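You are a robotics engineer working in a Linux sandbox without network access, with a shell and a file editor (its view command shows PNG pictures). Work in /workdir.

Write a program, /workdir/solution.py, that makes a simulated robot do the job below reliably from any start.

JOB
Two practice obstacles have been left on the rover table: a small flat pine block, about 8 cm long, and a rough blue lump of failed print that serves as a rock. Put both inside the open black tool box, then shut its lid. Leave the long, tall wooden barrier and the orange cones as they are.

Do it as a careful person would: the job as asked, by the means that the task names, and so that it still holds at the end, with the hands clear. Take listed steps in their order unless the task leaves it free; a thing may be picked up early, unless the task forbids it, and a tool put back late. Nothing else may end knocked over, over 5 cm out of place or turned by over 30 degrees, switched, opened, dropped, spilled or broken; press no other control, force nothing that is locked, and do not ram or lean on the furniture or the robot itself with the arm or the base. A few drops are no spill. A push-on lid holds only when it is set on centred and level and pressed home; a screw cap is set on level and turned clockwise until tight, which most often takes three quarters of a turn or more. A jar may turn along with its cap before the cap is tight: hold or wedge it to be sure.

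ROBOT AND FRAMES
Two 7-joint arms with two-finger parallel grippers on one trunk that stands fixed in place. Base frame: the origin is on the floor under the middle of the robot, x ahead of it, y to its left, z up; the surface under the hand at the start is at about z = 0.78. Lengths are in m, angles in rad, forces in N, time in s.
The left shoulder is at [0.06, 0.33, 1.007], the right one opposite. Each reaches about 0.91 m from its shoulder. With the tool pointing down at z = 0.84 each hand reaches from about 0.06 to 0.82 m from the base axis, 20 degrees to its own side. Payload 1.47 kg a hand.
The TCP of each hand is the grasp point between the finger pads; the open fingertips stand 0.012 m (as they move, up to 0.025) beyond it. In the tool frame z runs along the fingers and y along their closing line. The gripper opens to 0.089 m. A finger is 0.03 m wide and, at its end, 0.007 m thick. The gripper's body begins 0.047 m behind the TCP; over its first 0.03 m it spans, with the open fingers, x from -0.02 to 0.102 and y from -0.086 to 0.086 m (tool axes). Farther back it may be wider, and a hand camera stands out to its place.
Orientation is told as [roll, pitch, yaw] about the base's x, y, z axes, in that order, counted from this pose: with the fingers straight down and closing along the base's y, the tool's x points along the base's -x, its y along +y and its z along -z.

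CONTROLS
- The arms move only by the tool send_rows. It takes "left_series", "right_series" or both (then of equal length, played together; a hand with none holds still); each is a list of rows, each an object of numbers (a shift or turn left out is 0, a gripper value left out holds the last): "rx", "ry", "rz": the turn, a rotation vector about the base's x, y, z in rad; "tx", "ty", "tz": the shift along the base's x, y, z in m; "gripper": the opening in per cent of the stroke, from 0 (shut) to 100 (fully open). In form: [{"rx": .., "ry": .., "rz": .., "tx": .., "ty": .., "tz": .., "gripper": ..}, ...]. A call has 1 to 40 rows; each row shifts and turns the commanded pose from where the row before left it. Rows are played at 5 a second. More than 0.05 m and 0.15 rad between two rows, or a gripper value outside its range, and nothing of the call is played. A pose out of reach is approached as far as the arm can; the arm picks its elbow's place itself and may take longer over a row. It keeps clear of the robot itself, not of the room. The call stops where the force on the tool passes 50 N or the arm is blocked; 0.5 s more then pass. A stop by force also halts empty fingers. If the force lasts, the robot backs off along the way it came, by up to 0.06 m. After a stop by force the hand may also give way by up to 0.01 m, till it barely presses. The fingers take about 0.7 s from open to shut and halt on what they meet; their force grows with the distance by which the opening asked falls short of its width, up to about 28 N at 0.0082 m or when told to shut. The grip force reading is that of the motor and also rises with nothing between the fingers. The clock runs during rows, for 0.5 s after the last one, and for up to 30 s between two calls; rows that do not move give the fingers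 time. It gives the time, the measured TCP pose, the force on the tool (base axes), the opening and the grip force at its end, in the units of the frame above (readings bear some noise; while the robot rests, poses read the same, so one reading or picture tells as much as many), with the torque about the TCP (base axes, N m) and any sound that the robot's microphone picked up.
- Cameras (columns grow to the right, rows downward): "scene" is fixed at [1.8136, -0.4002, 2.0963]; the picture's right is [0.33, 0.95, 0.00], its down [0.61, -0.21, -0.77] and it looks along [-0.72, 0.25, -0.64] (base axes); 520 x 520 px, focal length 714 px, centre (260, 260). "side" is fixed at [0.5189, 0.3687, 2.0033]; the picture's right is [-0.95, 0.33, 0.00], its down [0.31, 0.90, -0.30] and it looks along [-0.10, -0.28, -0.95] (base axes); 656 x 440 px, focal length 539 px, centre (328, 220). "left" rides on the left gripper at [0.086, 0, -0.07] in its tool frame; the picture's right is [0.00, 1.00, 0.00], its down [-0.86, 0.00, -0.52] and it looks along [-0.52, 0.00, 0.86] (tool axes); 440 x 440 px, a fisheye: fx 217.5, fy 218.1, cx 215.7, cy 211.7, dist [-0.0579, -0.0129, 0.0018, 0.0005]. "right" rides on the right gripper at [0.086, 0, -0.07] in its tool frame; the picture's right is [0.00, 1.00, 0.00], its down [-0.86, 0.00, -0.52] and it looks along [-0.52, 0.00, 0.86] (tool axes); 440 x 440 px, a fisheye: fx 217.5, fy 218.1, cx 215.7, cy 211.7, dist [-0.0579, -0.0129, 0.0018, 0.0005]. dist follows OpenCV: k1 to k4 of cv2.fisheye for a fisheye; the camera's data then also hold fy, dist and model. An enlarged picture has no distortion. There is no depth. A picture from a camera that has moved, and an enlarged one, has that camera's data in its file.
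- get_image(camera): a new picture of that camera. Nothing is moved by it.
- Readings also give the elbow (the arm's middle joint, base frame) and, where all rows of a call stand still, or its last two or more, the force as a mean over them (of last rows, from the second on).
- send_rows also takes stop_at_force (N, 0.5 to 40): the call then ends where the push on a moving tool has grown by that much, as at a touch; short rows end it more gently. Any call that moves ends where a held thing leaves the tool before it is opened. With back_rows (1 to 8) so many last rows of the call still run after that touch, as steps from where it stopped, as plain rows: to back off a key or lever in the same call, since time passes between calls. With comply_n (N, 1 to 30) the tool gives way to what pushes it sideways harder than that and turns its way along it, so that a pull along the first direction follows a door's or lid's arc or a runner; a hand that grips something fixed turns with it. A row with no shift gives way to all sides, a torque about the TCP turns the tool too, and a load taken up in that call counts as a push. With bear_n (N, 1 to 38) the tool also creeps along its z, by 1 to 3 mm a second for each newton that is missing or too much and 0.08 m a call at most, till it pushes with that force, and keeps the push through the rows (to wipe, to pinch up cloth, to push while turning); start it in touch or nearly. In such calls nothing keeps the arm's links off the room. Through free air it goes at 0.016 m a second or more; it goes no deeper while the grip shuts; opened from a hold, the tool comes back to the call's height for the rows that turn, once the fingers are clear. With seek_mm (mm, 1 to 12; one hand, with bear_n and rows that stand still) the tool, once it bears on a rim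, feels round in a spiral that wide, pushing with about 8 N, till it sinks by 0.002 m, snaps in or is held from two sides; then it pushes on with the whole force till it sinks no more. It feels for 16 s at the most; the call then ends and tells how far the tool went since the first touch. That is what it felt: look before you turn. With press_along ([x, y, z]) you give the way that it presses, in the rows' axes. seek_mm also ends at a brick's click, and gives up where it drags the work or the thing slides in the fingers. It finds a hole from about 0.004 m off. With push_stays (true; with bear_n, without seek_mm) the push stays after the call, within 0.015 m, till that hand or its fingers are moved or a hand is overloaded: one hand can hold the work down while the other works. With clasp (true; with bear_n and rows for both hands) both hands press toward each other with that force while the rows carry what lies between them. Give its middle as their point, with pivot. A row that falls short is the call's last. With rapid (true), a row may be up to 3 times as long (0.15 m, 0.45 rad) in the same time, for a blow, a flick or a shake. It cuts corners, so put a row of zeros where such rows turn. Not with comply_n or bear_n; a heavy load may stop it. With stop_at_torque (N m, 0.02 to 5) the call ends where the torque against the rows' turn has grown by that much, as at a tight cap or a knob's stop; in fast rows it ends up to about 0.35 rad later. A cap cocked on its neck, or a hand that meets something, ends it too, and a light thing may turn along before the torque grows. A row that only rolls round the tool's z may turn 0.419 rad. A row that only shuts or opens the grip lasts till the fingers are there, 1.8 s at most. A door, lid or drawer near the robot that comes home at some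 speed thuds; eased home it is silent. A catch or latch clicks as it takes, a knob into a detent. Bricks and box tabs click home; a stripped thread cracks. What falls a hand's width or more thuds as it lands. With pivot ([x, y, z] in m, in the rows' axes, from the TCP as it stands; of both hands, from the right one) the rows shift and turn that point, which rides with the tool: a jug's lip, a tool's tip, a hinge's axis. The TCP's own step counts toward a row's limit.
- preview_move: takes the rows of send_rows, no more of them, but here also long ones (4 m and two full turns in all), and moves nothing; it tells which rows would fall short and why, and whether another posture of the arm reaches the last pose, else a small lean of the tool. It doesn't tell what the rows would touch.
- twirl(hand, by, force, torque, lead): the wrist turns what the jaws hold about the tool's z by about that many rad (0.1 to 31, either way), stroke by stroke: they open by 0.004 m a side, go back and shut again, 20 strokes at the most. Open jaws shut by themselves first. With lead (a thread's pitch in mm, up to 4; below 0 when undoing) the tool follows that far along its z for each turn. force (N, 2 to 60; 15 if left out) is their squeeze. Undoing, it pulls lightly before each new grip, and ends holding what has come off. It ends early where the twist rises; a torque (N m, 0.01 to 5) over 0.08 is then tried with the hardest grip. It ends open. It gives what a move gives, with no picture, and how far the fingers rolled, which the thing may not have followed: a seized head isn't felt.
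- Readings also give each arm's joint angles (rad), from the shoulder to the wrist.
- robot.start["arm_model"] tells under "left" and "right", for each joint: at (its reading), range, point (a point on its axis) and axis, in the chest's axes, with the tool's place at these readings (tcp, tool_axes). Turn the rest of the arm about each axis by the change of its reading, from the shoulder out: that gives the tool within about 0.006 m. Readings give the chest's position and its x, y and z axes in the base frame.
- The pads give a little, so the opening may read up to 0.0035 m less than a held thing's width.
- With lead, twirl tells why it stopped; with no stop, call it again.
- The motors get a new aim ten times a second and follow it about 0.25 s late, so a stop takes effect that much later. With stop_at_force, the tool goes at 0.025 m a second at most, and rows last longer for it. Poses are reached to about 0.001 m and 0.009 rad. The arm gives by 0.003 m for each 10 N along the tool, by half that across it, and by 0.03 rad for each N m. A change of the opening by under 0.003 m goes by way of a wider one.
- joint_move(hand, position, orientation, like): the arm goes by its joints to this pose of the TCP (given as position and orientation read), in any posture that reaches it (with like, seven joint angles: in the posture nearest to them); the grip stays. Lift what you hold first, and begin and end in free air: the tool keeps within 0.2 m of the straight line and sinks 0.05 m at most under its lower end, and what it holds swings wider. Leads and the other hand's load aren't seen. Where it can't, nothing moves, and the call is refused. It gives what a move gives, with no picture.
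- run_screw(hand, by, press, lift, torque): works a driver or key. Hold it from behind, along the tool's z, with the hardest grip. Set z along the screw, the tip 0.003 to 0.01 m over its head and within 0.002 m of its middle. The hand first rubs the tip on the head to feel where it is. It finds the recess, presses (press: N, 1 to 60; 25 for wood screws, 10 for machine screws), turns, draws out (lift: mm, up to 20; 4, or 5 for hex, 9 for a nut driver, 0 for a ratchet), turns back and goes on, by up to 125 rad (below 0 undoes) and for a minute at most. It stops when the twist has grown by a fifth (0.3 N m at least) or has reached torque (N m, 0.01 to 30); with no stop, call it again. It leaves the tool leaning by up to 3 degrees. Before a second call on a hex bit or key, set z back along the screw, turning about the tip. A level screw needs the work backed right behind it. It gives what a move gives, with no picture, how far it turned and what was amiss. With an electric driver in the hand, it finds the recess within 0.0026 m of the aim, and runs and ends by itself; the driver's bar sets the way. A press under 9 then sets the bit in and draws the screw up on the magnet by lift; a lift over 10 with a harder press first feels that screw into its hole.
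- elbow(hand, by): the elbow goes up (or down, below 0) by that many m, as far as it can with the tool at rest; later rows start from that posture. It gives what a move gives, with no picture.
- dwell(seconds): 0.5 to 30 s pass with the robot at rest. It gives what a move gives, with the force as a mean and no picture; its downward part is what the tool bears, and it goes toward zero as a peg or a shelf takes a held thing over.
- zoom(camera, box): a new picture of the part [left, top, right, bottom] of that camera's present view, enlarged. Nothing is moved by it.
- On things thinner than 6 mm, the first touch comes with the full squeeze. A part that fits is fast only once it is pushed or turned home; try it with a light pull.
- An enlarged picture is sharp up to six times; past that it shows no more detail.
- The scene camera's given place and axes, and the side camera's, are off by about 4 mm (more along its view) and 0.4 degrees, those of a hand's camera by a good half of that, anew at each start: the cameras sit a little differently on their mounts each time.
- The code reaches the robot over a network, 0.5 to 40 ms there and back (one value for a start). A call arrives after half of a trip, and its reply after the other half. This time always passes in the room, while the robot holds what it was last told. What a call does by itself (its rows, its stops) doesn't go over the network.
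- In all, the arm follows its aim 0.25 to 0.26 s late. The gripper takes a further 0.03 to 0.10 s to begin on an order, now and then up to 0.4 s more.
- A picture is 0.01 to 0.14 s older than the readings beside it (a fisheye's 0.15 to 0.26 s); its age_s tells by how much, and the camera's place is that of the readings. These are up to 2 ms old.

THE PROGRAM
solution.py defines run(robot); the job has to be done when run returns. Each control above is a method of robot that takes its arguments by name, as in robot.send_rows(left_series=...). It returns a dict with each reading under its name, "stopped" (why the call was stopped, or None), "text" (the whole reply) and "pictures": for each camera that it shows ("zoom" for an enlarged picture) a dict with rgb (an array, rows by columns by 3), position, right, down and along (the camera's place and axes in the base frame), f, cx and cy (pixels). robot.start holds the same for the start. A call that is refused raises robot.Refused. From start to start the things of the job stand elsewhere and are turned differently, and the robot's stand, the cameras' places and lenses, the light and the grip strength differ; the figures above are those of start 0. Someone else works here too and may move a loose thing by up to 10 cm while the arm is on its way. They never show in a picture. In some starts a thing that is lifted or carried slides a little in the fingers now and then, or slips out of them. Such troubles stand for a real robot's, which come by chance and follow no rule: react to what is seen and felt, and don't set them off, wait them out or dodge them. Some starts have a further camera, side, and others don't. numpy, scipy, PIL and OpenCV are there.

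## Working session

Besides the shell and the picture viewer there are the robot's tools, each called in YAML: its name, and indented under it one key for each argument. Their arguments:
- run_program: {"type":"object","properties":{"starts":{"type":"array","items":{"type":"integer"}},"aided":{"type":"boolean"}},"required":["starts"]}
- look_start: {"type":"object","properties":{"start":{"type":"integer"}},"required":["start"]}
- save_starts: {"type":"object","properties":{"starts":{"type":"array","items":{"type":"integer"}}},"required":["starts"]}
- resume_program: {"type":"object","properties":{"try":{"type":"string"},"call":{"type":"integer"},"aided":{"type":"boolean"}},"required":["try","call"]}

Start 0 reads:
time: 0.0
left_position: [0.3541, 0.167, 1.2195]
left_orientation: [0.0, 0.0, 0.0]
left_force: [0.9, -0.3, -0.1]
left_moment: [-0.01, -0.01, -0.02]
left_width: 0.0889
left_finger_force: 0.1
left_joint angles: [0.86, -0.36, -0.248, 1.644, -0.089, 1.847, -2.538]
left_elbow: [0.0328, 0.3771, 1.2998]
right_position: [0.3685, -0.1327, 1.2486]
right_orientation: [0.0, 0.0, -0.002]
right_force: [0.7, -0.1, 0.4]
right_moment: [0.01, -0.02, -0.01]
right_width: 0.0889
right_finger_force: 0.1
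right_joint angles: [0.96, -0.204, -0.309, 1.41, -0.066, 1.925, -2.506]
right_elbow: [0.0661, -0.3469, 1.3043]
chest position: [-0.0, 0.0, 1.007]
chest axes: [[1.0, -0.0004, 0.0], [0.0004, 1.0, 0.0], [0.0, 0.0, 1.0]]
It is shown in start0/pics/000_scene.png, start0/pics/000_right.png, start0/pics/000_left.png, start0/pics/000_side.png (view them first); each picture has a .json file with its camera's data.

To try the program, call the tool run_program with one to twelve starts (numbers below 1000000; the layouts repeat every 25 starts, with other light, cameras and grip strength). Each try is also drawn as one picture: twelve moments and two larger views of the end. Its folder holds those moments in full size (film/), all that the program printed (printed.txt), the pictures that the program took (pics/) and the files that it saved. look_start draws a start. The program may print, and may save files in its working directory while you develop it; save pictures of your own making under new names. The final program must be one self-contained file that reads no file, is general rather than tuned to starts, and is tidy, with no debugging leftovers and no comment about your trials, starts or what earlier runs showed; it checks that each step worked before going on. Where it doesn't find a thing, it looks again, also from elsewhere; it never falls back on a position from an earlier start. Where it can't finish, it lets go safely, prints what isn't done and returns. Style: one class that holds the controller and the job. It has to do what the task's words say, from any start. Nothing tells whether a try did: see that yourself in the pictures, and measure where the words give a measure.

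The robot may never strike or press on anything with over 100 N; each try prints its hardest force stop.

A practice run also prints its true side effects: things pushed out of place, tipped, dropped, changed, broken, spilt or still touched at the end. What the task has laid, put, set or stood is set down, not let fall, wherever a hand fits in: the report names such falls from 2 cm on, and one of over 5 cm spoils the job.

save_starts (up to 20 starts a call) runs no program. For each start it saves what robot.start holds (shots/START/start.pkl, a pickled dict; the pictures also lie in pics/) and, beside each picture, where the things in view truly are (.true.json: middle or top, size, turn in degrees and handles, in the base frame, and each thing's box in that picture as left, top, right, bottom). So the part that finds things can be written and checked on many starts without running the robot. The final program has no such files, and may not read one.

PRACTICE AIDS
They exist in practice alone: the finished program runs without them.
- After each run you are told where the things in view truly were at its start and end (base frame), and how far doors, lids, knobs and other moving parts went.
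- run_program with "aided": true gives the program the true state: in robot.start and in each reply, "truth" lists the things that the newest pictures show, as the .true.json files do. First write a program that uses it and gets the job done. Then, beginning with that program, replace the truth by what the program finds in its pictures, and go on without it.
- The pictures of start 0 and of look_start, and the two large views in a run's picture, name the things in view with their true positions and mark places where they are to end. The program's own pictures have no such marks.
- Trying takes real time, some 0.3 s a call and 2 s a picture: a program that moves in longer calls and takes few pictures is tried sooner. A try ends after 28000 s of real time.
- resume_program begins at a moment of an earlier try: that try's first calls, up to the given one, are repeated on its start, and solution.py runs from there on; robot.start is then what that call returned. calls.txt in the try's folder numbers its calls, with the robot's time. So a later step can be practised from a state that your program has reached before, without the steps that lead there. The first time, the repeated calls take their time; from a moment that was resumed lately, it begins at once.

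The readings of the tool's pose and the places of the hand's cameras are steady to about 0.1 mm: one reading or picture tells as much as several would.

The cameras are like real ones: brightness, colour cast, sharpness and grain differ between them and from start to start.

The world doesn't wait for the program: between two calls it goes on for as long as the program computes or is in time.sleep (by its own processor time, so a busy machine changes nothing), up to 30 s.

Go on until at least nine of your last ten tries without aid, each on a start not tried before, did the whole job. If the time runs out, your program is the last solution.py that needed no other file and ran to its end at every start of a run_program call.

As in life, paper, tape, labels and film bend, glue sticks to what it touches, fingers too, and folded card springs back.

```bash
cd /workdir; ls -laR . | head -50; cat start0/pics/*.json | head -150; python3 -c "import sys; print(sys.version)"; pip list 2>/dev/null | head -60; nproc; free -g
```

```text
.:
total 16
drwxr-xr-x  4 agent agent 4096 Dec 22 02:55 .
drwxr-xr-x 22 root  root  4096 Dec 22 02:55 ..
drwxr-xr-x  2 agent agent 4096 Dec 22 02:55 pics
drwxr-xr-x  3 agent agent 4096 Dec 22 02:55 start0

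./pics:
total 8
drwxr-xr-x 2 agent agent 4096 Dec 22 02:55 .
drwxr-xr-x 4 agent agent 4096 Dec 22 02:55 ..

./start0:
total 12
drwxr-xr-x 3 agent agent 4096 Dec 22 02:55 .
drwxr-xr-x 4 agent agent 4096 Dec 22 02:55 ..
drwxr-xr-x 2 agent agent 4096 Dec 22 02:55 pics

./start0/pics:
total 1228
drwxr-xr-x 2 agent agent   4096 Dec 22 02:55 .
drwxr-xr-x 3 agent agent   4096 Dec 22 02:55 ..
-rw-r--r-- 1 agent agent    262 Jan  1  1970 000_left.json
-rw-r--r-- 1 agent agent 235925 Jan  1  1970 000_left.png
-rw-r--r-- 1 agent agent    273 Jan  1  1970 000_right.json
-rw-r--r-- 1 agent agent 240647 Jan  1  1970 000_right.png
-rw-r--r-- 1 agent agent    198 Jan  1  1970 000_scene.json
-rw-r--r-- 1 agent agent 370917 Jan  1  1970 000_scene.png
-rw-r--r-- 1 agent agent    198 Jan  1  1970 000_side.json
-rw-r--r-- 1 agent agent 379284 Jan  1  1970 000_side.png
{"position": [0.2691, 0.167, 1.29], "right": [0.0001, 1.0, 0.0], "down": [0.8558, -0.0001, 0.5174], "along": [0.5174, 0.0, -0.8557], "f": 217.5, "cx": 215.7, "cy": 211.7, "fy": 218.1, "dist": [-0.0579, -0.0129, 0.0018, 0.0005], "model": "fisheye", "age_s": 0.17}{"position": [0.2833, -0.1316, 1.3198], "right": [0.0003, 1.0, 0.0005], "down": [0.8557, -0.0005, 0.5175], "along": [0.5175, 0.0003, -0.8557], "f": 217.5, "cx": 215.7, "cy": 211.7, "fy": 218.1, "dist": [-0.0579, -0.0129, 0.0018, 0.0005], "model": "fisheye", "age_s": 0.208}{"position": [1.8136, -0.4002, 2.0963], "right": [0.3252, 0.9456, 0.0], "down": [0.6074, -0.2089, -0.7664], "along": [-0.7248, 0.2492, -0.6423], "f": 714.3, "cx": 260.0, "cy": 260.0, "age_s": 0.025}{"position": [0.5189, 0.3687, 2.0033], "right": [-0.9453, 0.3261, 0.0], "down": [0.3113, 0.9025, -0.2977], "along": [-0.0971, -0.2814, -0.9547], "f": 539.2, "cx": 328.0, "cy": 220.0, "age_s": 0.022}3.13.15 (main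, Aug  5 2026, 12:25:43) [GCC 15.3.0]
2
               total        used        free      shared  buff/cache   available
Mem:               3           0           3           0           0           3
Swap:              0           0           0
```

View /workdir/start0/pics/000_scene.png

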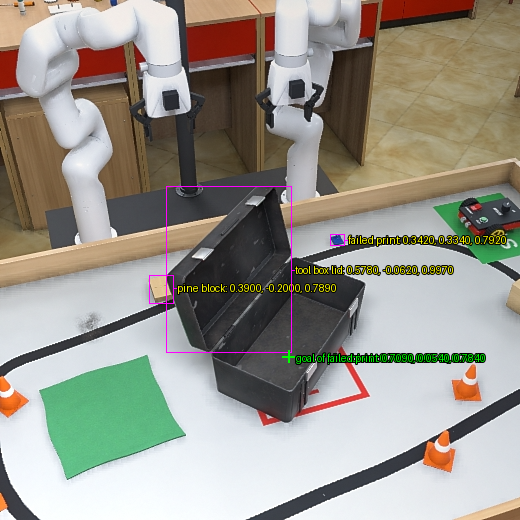

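View /workdir/start0/pics/000_side.png

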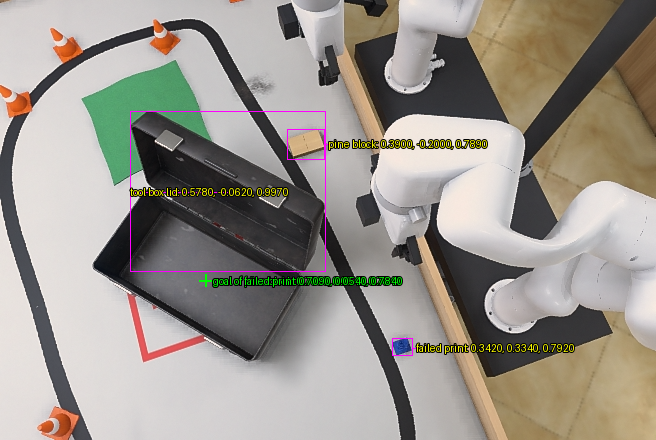

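View /workdir/start0/pics/000_left.png

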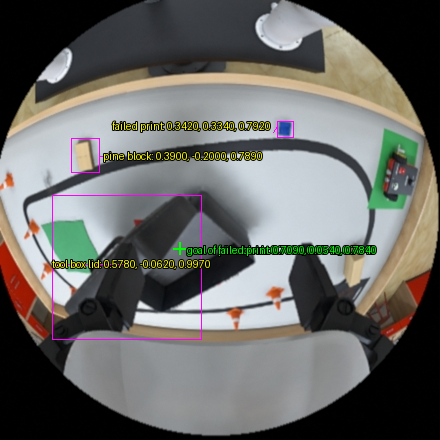

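View /workdir/start0/pics/000_right.png

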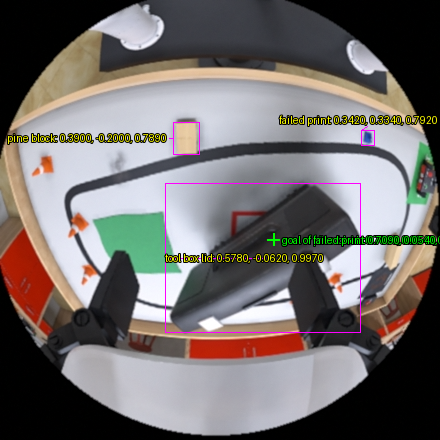

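save_starts:
  starts: [0,1,2,3,4,5,6,7,8,9,10,11,12,13,14,15,16,17,18,19]

```text
shots/0: start.pkl, pics/000_scene.true.json, pics/000_right.true.json, pics/000_left.true.json, pics/000_side.true.json
shots/1: start.pkl, pics/000_scene.true.json, pics/000_right.true.json, pics/000_left.true.json, pics/000_side.true.json
shots/2: start.pkl, pics/000_scene.true.json, pics/000_right.true.json, pics/000_left.true.json, pics/000_side.true.json
shots/3: start.pkl, pics/000_scene.true.json, pics/000_right.true.json, pics/000_left.true.json, pics/000_side.true.json
shots/4: start.pkl, pics/000_scene.true.json, pics/000_right.true.json, pics/000_left.true.json, pics/000_side.true.json
shots/5: start.pkl, pics/000_scene.true.json, pics/000_right.true.json, pics/000_left.true.json, pics/000_side.true.json
shots/6: start.pkl, pics/000_scene.true.json, pics/000_right.true.json, pics/000_left.true.json, pics/000_side.true.json
shots/7: start.pkl, pics/000_scene.true.json, pics/000_right.true.json, pics/000_left.true.json, pics/000_side.true.json
shots/8: start.pkl, pics/000_scene.true.json, pics/000_right.true.json, pics/000_left.true.json, pics/000_side.true.json
shots/9: start.pkl, pics/000_scene.true.json, pics/000_right.true.json, pics/000_left.true.json, pics/000_side.true.json
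shots/10: start.pkl, pics/000_scene.true.json, pics/000_right.true.json, pics/000_left.true.json, pics/000_side.true.json
shots/11: start.pkl, pics/000_scene.true.json, pics/000_right.true.json, pics/000_left.true.json, pics/000_side.true.json
shots/12: start.pkl, pics/000_scene.true.json, pics/000_right.true.json, pics/000_left.true.json, pics/000_side.true.json
shots/13: start.pkl, pics/000_scene.true.json, pics/000_right.true.json, pics/000_left.true.json, pics/000_side.true.json
shots/14: start.pkl, pics/000_scene.true.json, pics/000_right.true.json, pics/000_left.true.json, pics/000_side.true.json
shots/15: start.pkl, pics/000_scene.true.json, pics/000_right.true.json, pics/000_left.true.json, pics/000_side.true.json
shots/16: start.pkl, pics/000_scene.true.json, pics/000_right.true.json, pics/000_left.true.json, pics/000_side.true.json
shots/17: start.pkl, pics/000_scene.true.json, pics/000_right.true.json, pics/000_left.true.json, pics/000_side.true.json
shots/18: start.pkl, pics/000_scene.true.json, pics/000_right.true.json, pics/000_left.true.json, pics/000_side.true.json
shots/19: start.pkl, pics/000_scene.true.json, pics/000_right.true.json, pics/000_left.true.json, pics/000_side.true.json
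```

```bash
cd /workdir; ls -R shots | head -40; python3 -c "
import numpy, scipy, cv2, PIL
print(numpy.__version__, scipy.__version__, cv2.__version__, PIL.__version__)"; python3 -c "import matplotlib; print(matplotlib.__version__)"; python3 -c "import sklearn"; python3 -c "import torch"; which gcc g++
```

```text
shots:
0
1
10
11
12
13
14
15
16
17
18
19
2
3
4
5
6
7
8
9

shots/0:
pics
start.pkl

shots/0/pics:
000_left.json
000_left.png
000_left.true.json
000_right.json
000_right.png
000_right.true.json
000_scene.json
000_scene.png
000_scene.true.json
000_side.json
000_side.png
000_side.true.json

2.3.5 1.16.1 4.12.0 12.3.0Traceback (most recent call last):
  File "<string>", line 1, in <module>
    import matplotlib; print(matplotlib.__version__)
    ^^^^^^^^^^^^^^^^^
ModuleNotFoundError: No module named 'matplotlib'
Traceback (most recent call last):
  File "<string>", line 1, in <module>
    import sklearn
ModuleNotFoundError: No module named 'sklearn'
Traceback (most recent call last):
  File "<string>", line 1, in <module>
    import torch
ModuleNotFoundError: No module named 'torch'
which: no gcc in (/usr/local/sbin:/usr/local/bin:/usr/sbin:/usr/bin:/sbin:/bin)
which: no g++ in (/usr/local/sbin:/usr/local/bin:/usr/sbin:/usr/bin:/sbin:/bin)
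```

```bash
cd /workdir; cat shots/0/pics/000_scene.true.json; echo; cat shots/0/pics/000_left.true.json; echo; python3 -c "
import pickle,numpy as np
d=pickle.load(open('shots/0/start.pkl','rb'))
for k,v in d.items():
    if k=='pictures':
        for c,p in v.items():
            print(c,{a:(b if a!='rgb' else (b.shape,b.dtype)) for a,b in p.items()})
    else: print(k,repr(v))
"
```

```text
{"time_s": 0.0, "things": [{"name": "pine block", "centre": [0.39, -0.2, 0.789], "size": [0.08, 0.05, 0.018], "yaw": 180.0, "tilt": 0, "foot_top_z": [0.78, 0.798], "box": [149, 275, 173, 303]}, {"name": "tool box", "top": [0.709, 0.054, 0.784], "size": [0.374, 0.182], "yaw": 132.0}, {"name": "failed print", "centre": [0.342, 0.334, 0.792], "size": [0.036, 0.03, 0.024], "yaw": 178.0, "tilt": 0, "foot_top_z": [0.78, 0.804], "box": [330, 234, 344, 245]}, {"name": "tool box lid", "centre": [0.578, -0.062, 0.997], "handles": [[0.584, -0.057, 1.109]], "moves": "turns", "axis": [0.66, -0.75, 0.0], "pivot": [0.63, -0.017, 0.904], "now": 105.0, "shut_open": [0.0, 105.0], "box": [166, 186, 291, 352]}]}
{"time_s": 0.0, "things": [{"name": "pine block", "centre": [0.39, -0.2, 0.789], "size": [0.08, 0.05, 0.018], "yaw": 180.0, "tilt": 0, "foot_top_z": [0.78, 0.798], "box": [71, 138, 99, 172]}, {"name": "tool box", "top": [0.709, 0.054, 0.784], "size": [0.374, 0.182], "yaw": 132.0}, {"name": "failed print", "centre": [0.342, 0.334, 0.792], "size": [0.036, 0.03, 0.024], "yaw": 178.0, "tilt": 0, "foot_top_z": [0.78, 0.804], "box": [277, 121, 293, 137]}, {"name": "tool box lid", "centre": [0.578, -0.062, 0.997], "handles": [[0.584, -0.057, 1.109]], "moves": "turns", "axis": [0.66, -0.75, 0.0], "pivot": [0.63, -0.017, 0.904], "now": 105.0, "shut_open": [0.0, 105.0], "box": [52, 195, 201, 339]}]}
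stopped None
text 'time: 0.0\nleft_position: [0.3541, 0.167, 1.2195]\nleft_orientation: [0.0, 0.0, 0.0]\nleft_force: [0.9, -0.3, -0.1]\nleft_moment: [-0.01, -0.01, -0.02]\nleft_width: 0.0889\nleft_finger_force: 0.1\nleft_joint angles: [0.86, -0.36, -0.248, 1.644, -0.089, 1.847, -2.538]\nleft_elbow: [0.0328, 0.3771, 1.2998]\nright_position: [0.3685, -0.1327, 1.2486]\nright_orientation: [0.0, 0.0, -0.002]\nright_force: [0.7, -0.1, 0.4]\nright_moment: [0.01, -0.02, -0.01]\nright_width: 0.0889\nright_finger_force: 0.1\nright_joint angles: [0.96, -0.204, -0.309, 1.41, -0.066, 1.925, -2.506]\nright_elbow: [0.0661, -0.3469, 1.3043]\nchest position: [-0.0, 0.0, 1.007]\nchest axes: [[1.0, -0.0004, 0.0], [0.0004, 1.0, 0.0], [0.0, 0.0, 1.0]]'
time 0.0
left_position [0.3541, 0.167, 1.2195]
left_orientation [0.0, 0.0, 0.0]
left_force [0.9, -0.3, -0.1]
left_moment [-0.01, -0.01, -0.02]
left_width 0.0889
left_finger_force 0.1
left_joint angles [0.86, -0.36, -0.248, 1.644, -0.089, 1.847, -2.538]
left_elbow [0.0328, 0.3771, 1.2998]
right_position [0.3685, -0.1327, 1.2486]
right_orientation [0.0, 0.0, -0.002]
right_force [0.7, -0.1, 0.4]
right_moment [0.01, -0.02, -0.01]
right_width 0.0889
right_finger_force 0.1
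right_joint angles [0.96, -0.204, -0.309, 1.41, -0.066, 1.925, -2.506]
right_elbow [0.0661, -0.3469, 1.3043]
chest position [-0.0, 0.0, 1.007]
chest axes [[1.0, -0.0004, 0.0], [0.0004, 1.0, 0.0], [0.0, 0.0, 1.0]]
scene {'position': array([ 1.8136, -0.4002,  2.0963]), 'right': array([0.3252, 0.9456, 0.    ]), 'down': array([ 0.6074, -0.2089, -0.7664]), 'along': array([-0.7248,  0.2492, -0.6423]), 'f': 714.3, 'cx': 260.0, 'cy': 260.0, 'age_s': 0.025, 'rgb': ((520, 520, 3), dtype('uint8'))}
right {'position': array([ 0.2833, -0.1316,  1.3198]), 'right': array([3.e-04, 1.e+00, 5.e-04]), 'down': array([ 8.557e-01, -5.000e-04,  5.175e-01]), 'along': array([ 5.175e-01,  3.000e-04, -8.557e-01]), 'f': 217.5, 'cx': 215.7, 'cy': 211.7, 'fy': 218.1, 'dist': array([-0.0579, -0.0129,  0.0018,  0.0005]), 'model': 'fisheye', 'age_s': 0.208, 'rgb': ((440, 440, 3), dtype('uint8'))}
left {'position': array([0.2691, 0.167 , 1.29  ]), 'right': array([1.e-04, 1.e+00, 0.e+00]), 'down': array([ 8.558e-01, -1.000e-04,  5.174e-01]), 'along': array([ 0.5174,  0.    , -0.8557]), 'f': 217.5, 'cx': 215.7, 'cy': 211.7, 'fy': 218.1, 'dist': array([-0.0579, -0.0129,  0.0018,  0.0005]), 'model': 'fisheye', 'age_s': 0.17, 'rgb': ((440, 440, 3), dtype('uint8'))}
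side {'position': array([0.5189, 0.3687, 2.0033]), 'right': array([-0.9453,  0.3261,  0.    ]), 'down': array([ 0.3113,  0.9025, -0.2977]), 'along': array([-0.0971, -0.2814, -0.9547]), 'f': 539.2, 'cx': 328.0, 'cy': 220.0, 'age_s': 0.022, 'rgb': ((440, 656, 3), dtype('uint8'))}
arm_model {'left': {'at': [0.86115, -0.35919, -0.24714, 1.64393, -0.08954, 1.84569, -2.53701], 'range': [[-3.05433, 3.05433], [-2.02458, 2.05949], [-3.05433, 3.05433], [-0.05236, 3.15905], [-3.05433, 3.05433], [-1.65806, 3.10669], [-3.05433, 3.05433]], 'point': [[0.06, 0.33, 0.0], [0.06, 0.33, 0.0], [-0.0071, 0.4081, 0.2743], [0.0337, 0.3803, 0.2922], [0.2915, 0.2105, 0.4595], [0.2915, 0.2105, 0.4595], [0.354, 0.1673, 0.3625]], 'axis': [[0.0, 0.0, -1.0], [0.7586, 0.6516, 0.0], [0.229, -0.2666, -0.9362], [0.5864, 0.8055, -0.086], [-0.7917, 0.5473, -0.2716], [0.5687, 0.8226, 0.0001], [-0.0001, 0.0, 1.0]], 'slides': [False, False, False, False, False, False, False], 'tcp': [0.3541, 0.1673, 0.2127], 'tool_axes': [[-1.0, 0.0004, -0.0001], [0.0004, 1.0, 0.0], [0.0001, 0.0, -1.0]]}, 'right': {'at': [0.95958, -0.2042, -0.30875, 1.41058, -0.0658, 1.9251, -2.50717], 'range': [[-3.05433, 3.05433], [-2.02458, 2.05949], [-3.05433, 3.05433], [-0.05236, 3.15905], [-3.05433, 3.05433], [-1.65806, 3.10669], [-3.05433, 3.05433]], 'point': [[0.06, -0.33, 0.0], [0.06, -0.33, 0.0], [0.0259, -0.3787, 0.2869], [0.0671, -0.3477, 0.2971], [0.3073, -0.1774, 0.4884], [0.3073, -0.1774, 0.4884], [0.3685, -0.1324, 0.3914]], 'axis': [[0.0, 0.0, 1.0], [-0.8189, 0.5739, 0.0], [-0.1164, -0.1661, 0.9792], [-0.6094, 0.7905, 0.0616], [0.7557, 0.5555, 0.3469], [-0.5923, 0.8057, 0.0], [0.0, 0.0, -1.0]], 'slides': [False, False, False, False, False, False, False], 'tcp': [0.3685, -0.1324, 0.2416], 'tool_axes': [[-1.0, 0.0006, 0.0], [0.0006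, 1.0, 0.0], [0.0, 0.0, -1.0]]}}
```

```bash
cd /workdir; mkdir -p dev view; python3 -c "
import pickle,numpy as np,cv2
ims=[]
for s in range(20):
    d=pickle.load(open(f'shots/{s}/start.pkl','rb'))
    p=d['pictures']
    print(s,{c:(p[c]['rgb'].shape[:2],np.round(p[c]['position'],2).tolist(),round(p[c]['f'])) for c in p})
    im=cv2.resize(p['scene']['rgb'][:,:,::-1],(480,480),interpolation=cv2.INTER_AREA)
    cv2.putText(im,str(s),(5,25),0,1,(0,255,255),2)
    ims.append(im)
for k in range(0,20,12):
    a=ims[k:k+12]
    while len(a)%4: a.append(a[0]*0)
    cv2.imwrite(f'view/scenes{k}.png',np.vstack([np.hstack(a[i:i+4]) for i in range(0,len(a),4)]))
"
```

```text
0 {'scene': ((520, 520), [1.81, -0.4, 2.1], 714), 'right': ((440, 440), [0.28, -0.13, 1.32], 218), 'left': ((440, 440), [0.27, 0.17, 1.29], 218), 'side': ((440, 656), [0.52, 0.37, 2.0], 539)}
1 {'scene': ((520, 520), [0.46, -0.6, 1.89], 519), 'right': ((440, 440), [0.29, -0.12, 1.29], 218), 'left': ((440, 440), [0.22, 0.11, 1.34], 218), 'side': ((440, 656), [0.91, -0.02, 1.99], 456)}
2 {'scene': ((520, 520), [0.56, 0.76, 1.82], 546), 'right': ((440, 440), [0.24, -0.33, 1.35], 218), 'left': ((440, 440), [0.25, 0.2, 1.35], 218), 'side': ((440, 656), [0.74, 0.11, 2.08], 383)}
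3 {'scene': ((520, 520), [1.08, 1.33, 2.01], 714), 'right': ((440, 440), [0.22, -0.09, 1.36], 218), 'left': ((440, 440), [0.2, 0.15, 1.37], 218), 'side': ((440, 656), [0.81, 0.18, 1.97], 456)}
4 {'scene': ((520, 520), [1.12, -1.04, 2.23], 714), 'right': ((440, 440), [0.27, -0.16, 1.31], 218), 'left': ((440, 440), [0.21, 0.12, 1.35], 218), 'side': ((440, 656), [0.75, -0.22, 1.96], 584)}
5 {'scene': ((520, 520), [0.46, -0.75, 1.66], 570), 'right': ((440, 440), [0.22, -0.11, 1.34], 218), 'left': ((440, 440), [0.22, 0.1, 1.33], 218), 'side': ((440, 656), [0.55, -0.11, 2.02], 604)}
6 {'scene': ((520, 520), [1.18, -0.53, 1.57], 524), 'right': ((440, 440), [0.27, -0.17, 1.33], 218), 'left': ((440, 440), [0.26, 0.18, 1.32], 218), 'side': ((440, 656), [0.64, 0.0, 2.05], 512)}
7 {'scene': ((520, 520), [0.16, 0.9, 2.04], 665), 'right': ((440, 440), [0.28, -0.14, 1.29], 218), 'left': ((440, 440), [0.29, 0.11, 1.29], 218), 'side': ((440, 656), [0.75, 0.11, 2.0], 448)}
8 {'scene': ((520, 520), [0.9, -0.61, 1.73], 485), 'right': ((440, 440), [0.21, -0.11, 1.33], 218), 'left': ((440, 440), [0.26, 0.18, 1.34], 218), 'side': ((440, 656), [0.77, 0.18, 2.02], 445)}
9 {'scene': ((520, 520), [0.55, 0.93, 1.58], 521), 'right': ((440, 440), [0.29, -0.1, 1.29], 218), 'left': ((440, 440), [0.26, 0.19, 1.32], 218), 'side': ((440, 656), [0.49, 0.39, 2.0], 535)}
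10 {'scene': ((520, 520), [0.95, 0.62, 1.76], 443), 'right': ((440, 440), [0.21, -0.13, 1.37], 218), 'left': ((440, 440), [0.25, 0.21, 1.33], 218), 'side': ((440, 656), [0.49, -0.1, 2.06], 570)}
11 {'scene': ((520, 520), [1.09, -0.59, 1.65], 473), 'right': ((440, 440), [0.24, -0.33, 1.3], 218), 'left': ((440, 440), [0.14, 0.22, 1.4], 218), 'side': ((440, 656), [0.72, -0.0, 2.08], 521)}
12 {'scene': ((520, 520), [0.65, 0.59, 1.83], 497), 'right': ((440, 440), [0.18, -0.18, 1.36], 218), 'left': ((440, 440), [0.22, 0.11, 1.36], 218), 'side': ((440, 656), [0.98, 0.25, 2.28], 569)}
13 {'scene': ((520, 520), [0.33, -0.74, 1.58], 502), 'right': ((440, 440), [0.29, -0.1, 1.29], 218), 'left': ((440, 440), [0.25, 0.2, 1.34], 218), 'side': ((440, 656), [0.74, -0.1, 1.99], 524)}
14 {'scene': ((520, 520), [1.22, 1.24, 2.05], 714), 'right': ((440, 440), [0.27, -0.17, 1.32], 218), 'left': ((440, 440), [0.2, 0.14, 1.38], 218), 'side': ((440, 656), [0.85, -0.01, 2.01], 452)}
15 {'scene': ((520, 520), [0.92, 0.58, 1.8], 456), 'right': ((440, 440), [0.27, -0.16, 1.29], 218), 'left': ((440, 440), [0.26, 0.18, 1.29], 218), 'side': ((440, 656), [0.48, 0.56, 2.33], 604)}
16 {'scene': ((520, 520), [1.11, 0.08, 1.82], 484), 'right': ((440, 440), [0.22, -0.09, 1.32], 218), 'left': ((440, 440), [0.18, 0.18, 1.38], 218), 'side': ((440, 656), [0.7, 0.51, 2.31], 575)}
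17 {'scene': ((520, 520), [0.78, -0.59, 1.7], 468), 'right': ((440, 440), [0.3, -0.08, 1.29], 218), 'left': ((440, 440), [0.19, 0.17, 1.33], 218), 'side': ((440, 656), [0.72, -0.3, 2.3], 604)}
18 {'scene': ((520, 520), [0.73, -0.47, 1.85], 542), 'right': ((440, 440), [0.27, -0.17, 1.33], 218), 'left': ((440, 440), [0.22, 0.08, 1.32], 218), 'side': ((440, 656), [0.67, 0.29, 1.96], 463)}
19 {'scene': ((520, 520), [0.4, 0.71, 1.72], 525), 'right': ((440, 440), [0.28, -0.12, 1.29], 218), 'left': ((440, 440), [0.21, 0.12, 1.37], 218), 'side': ((440, 656), [0.51, 0.15, 2.05], 604)}
```

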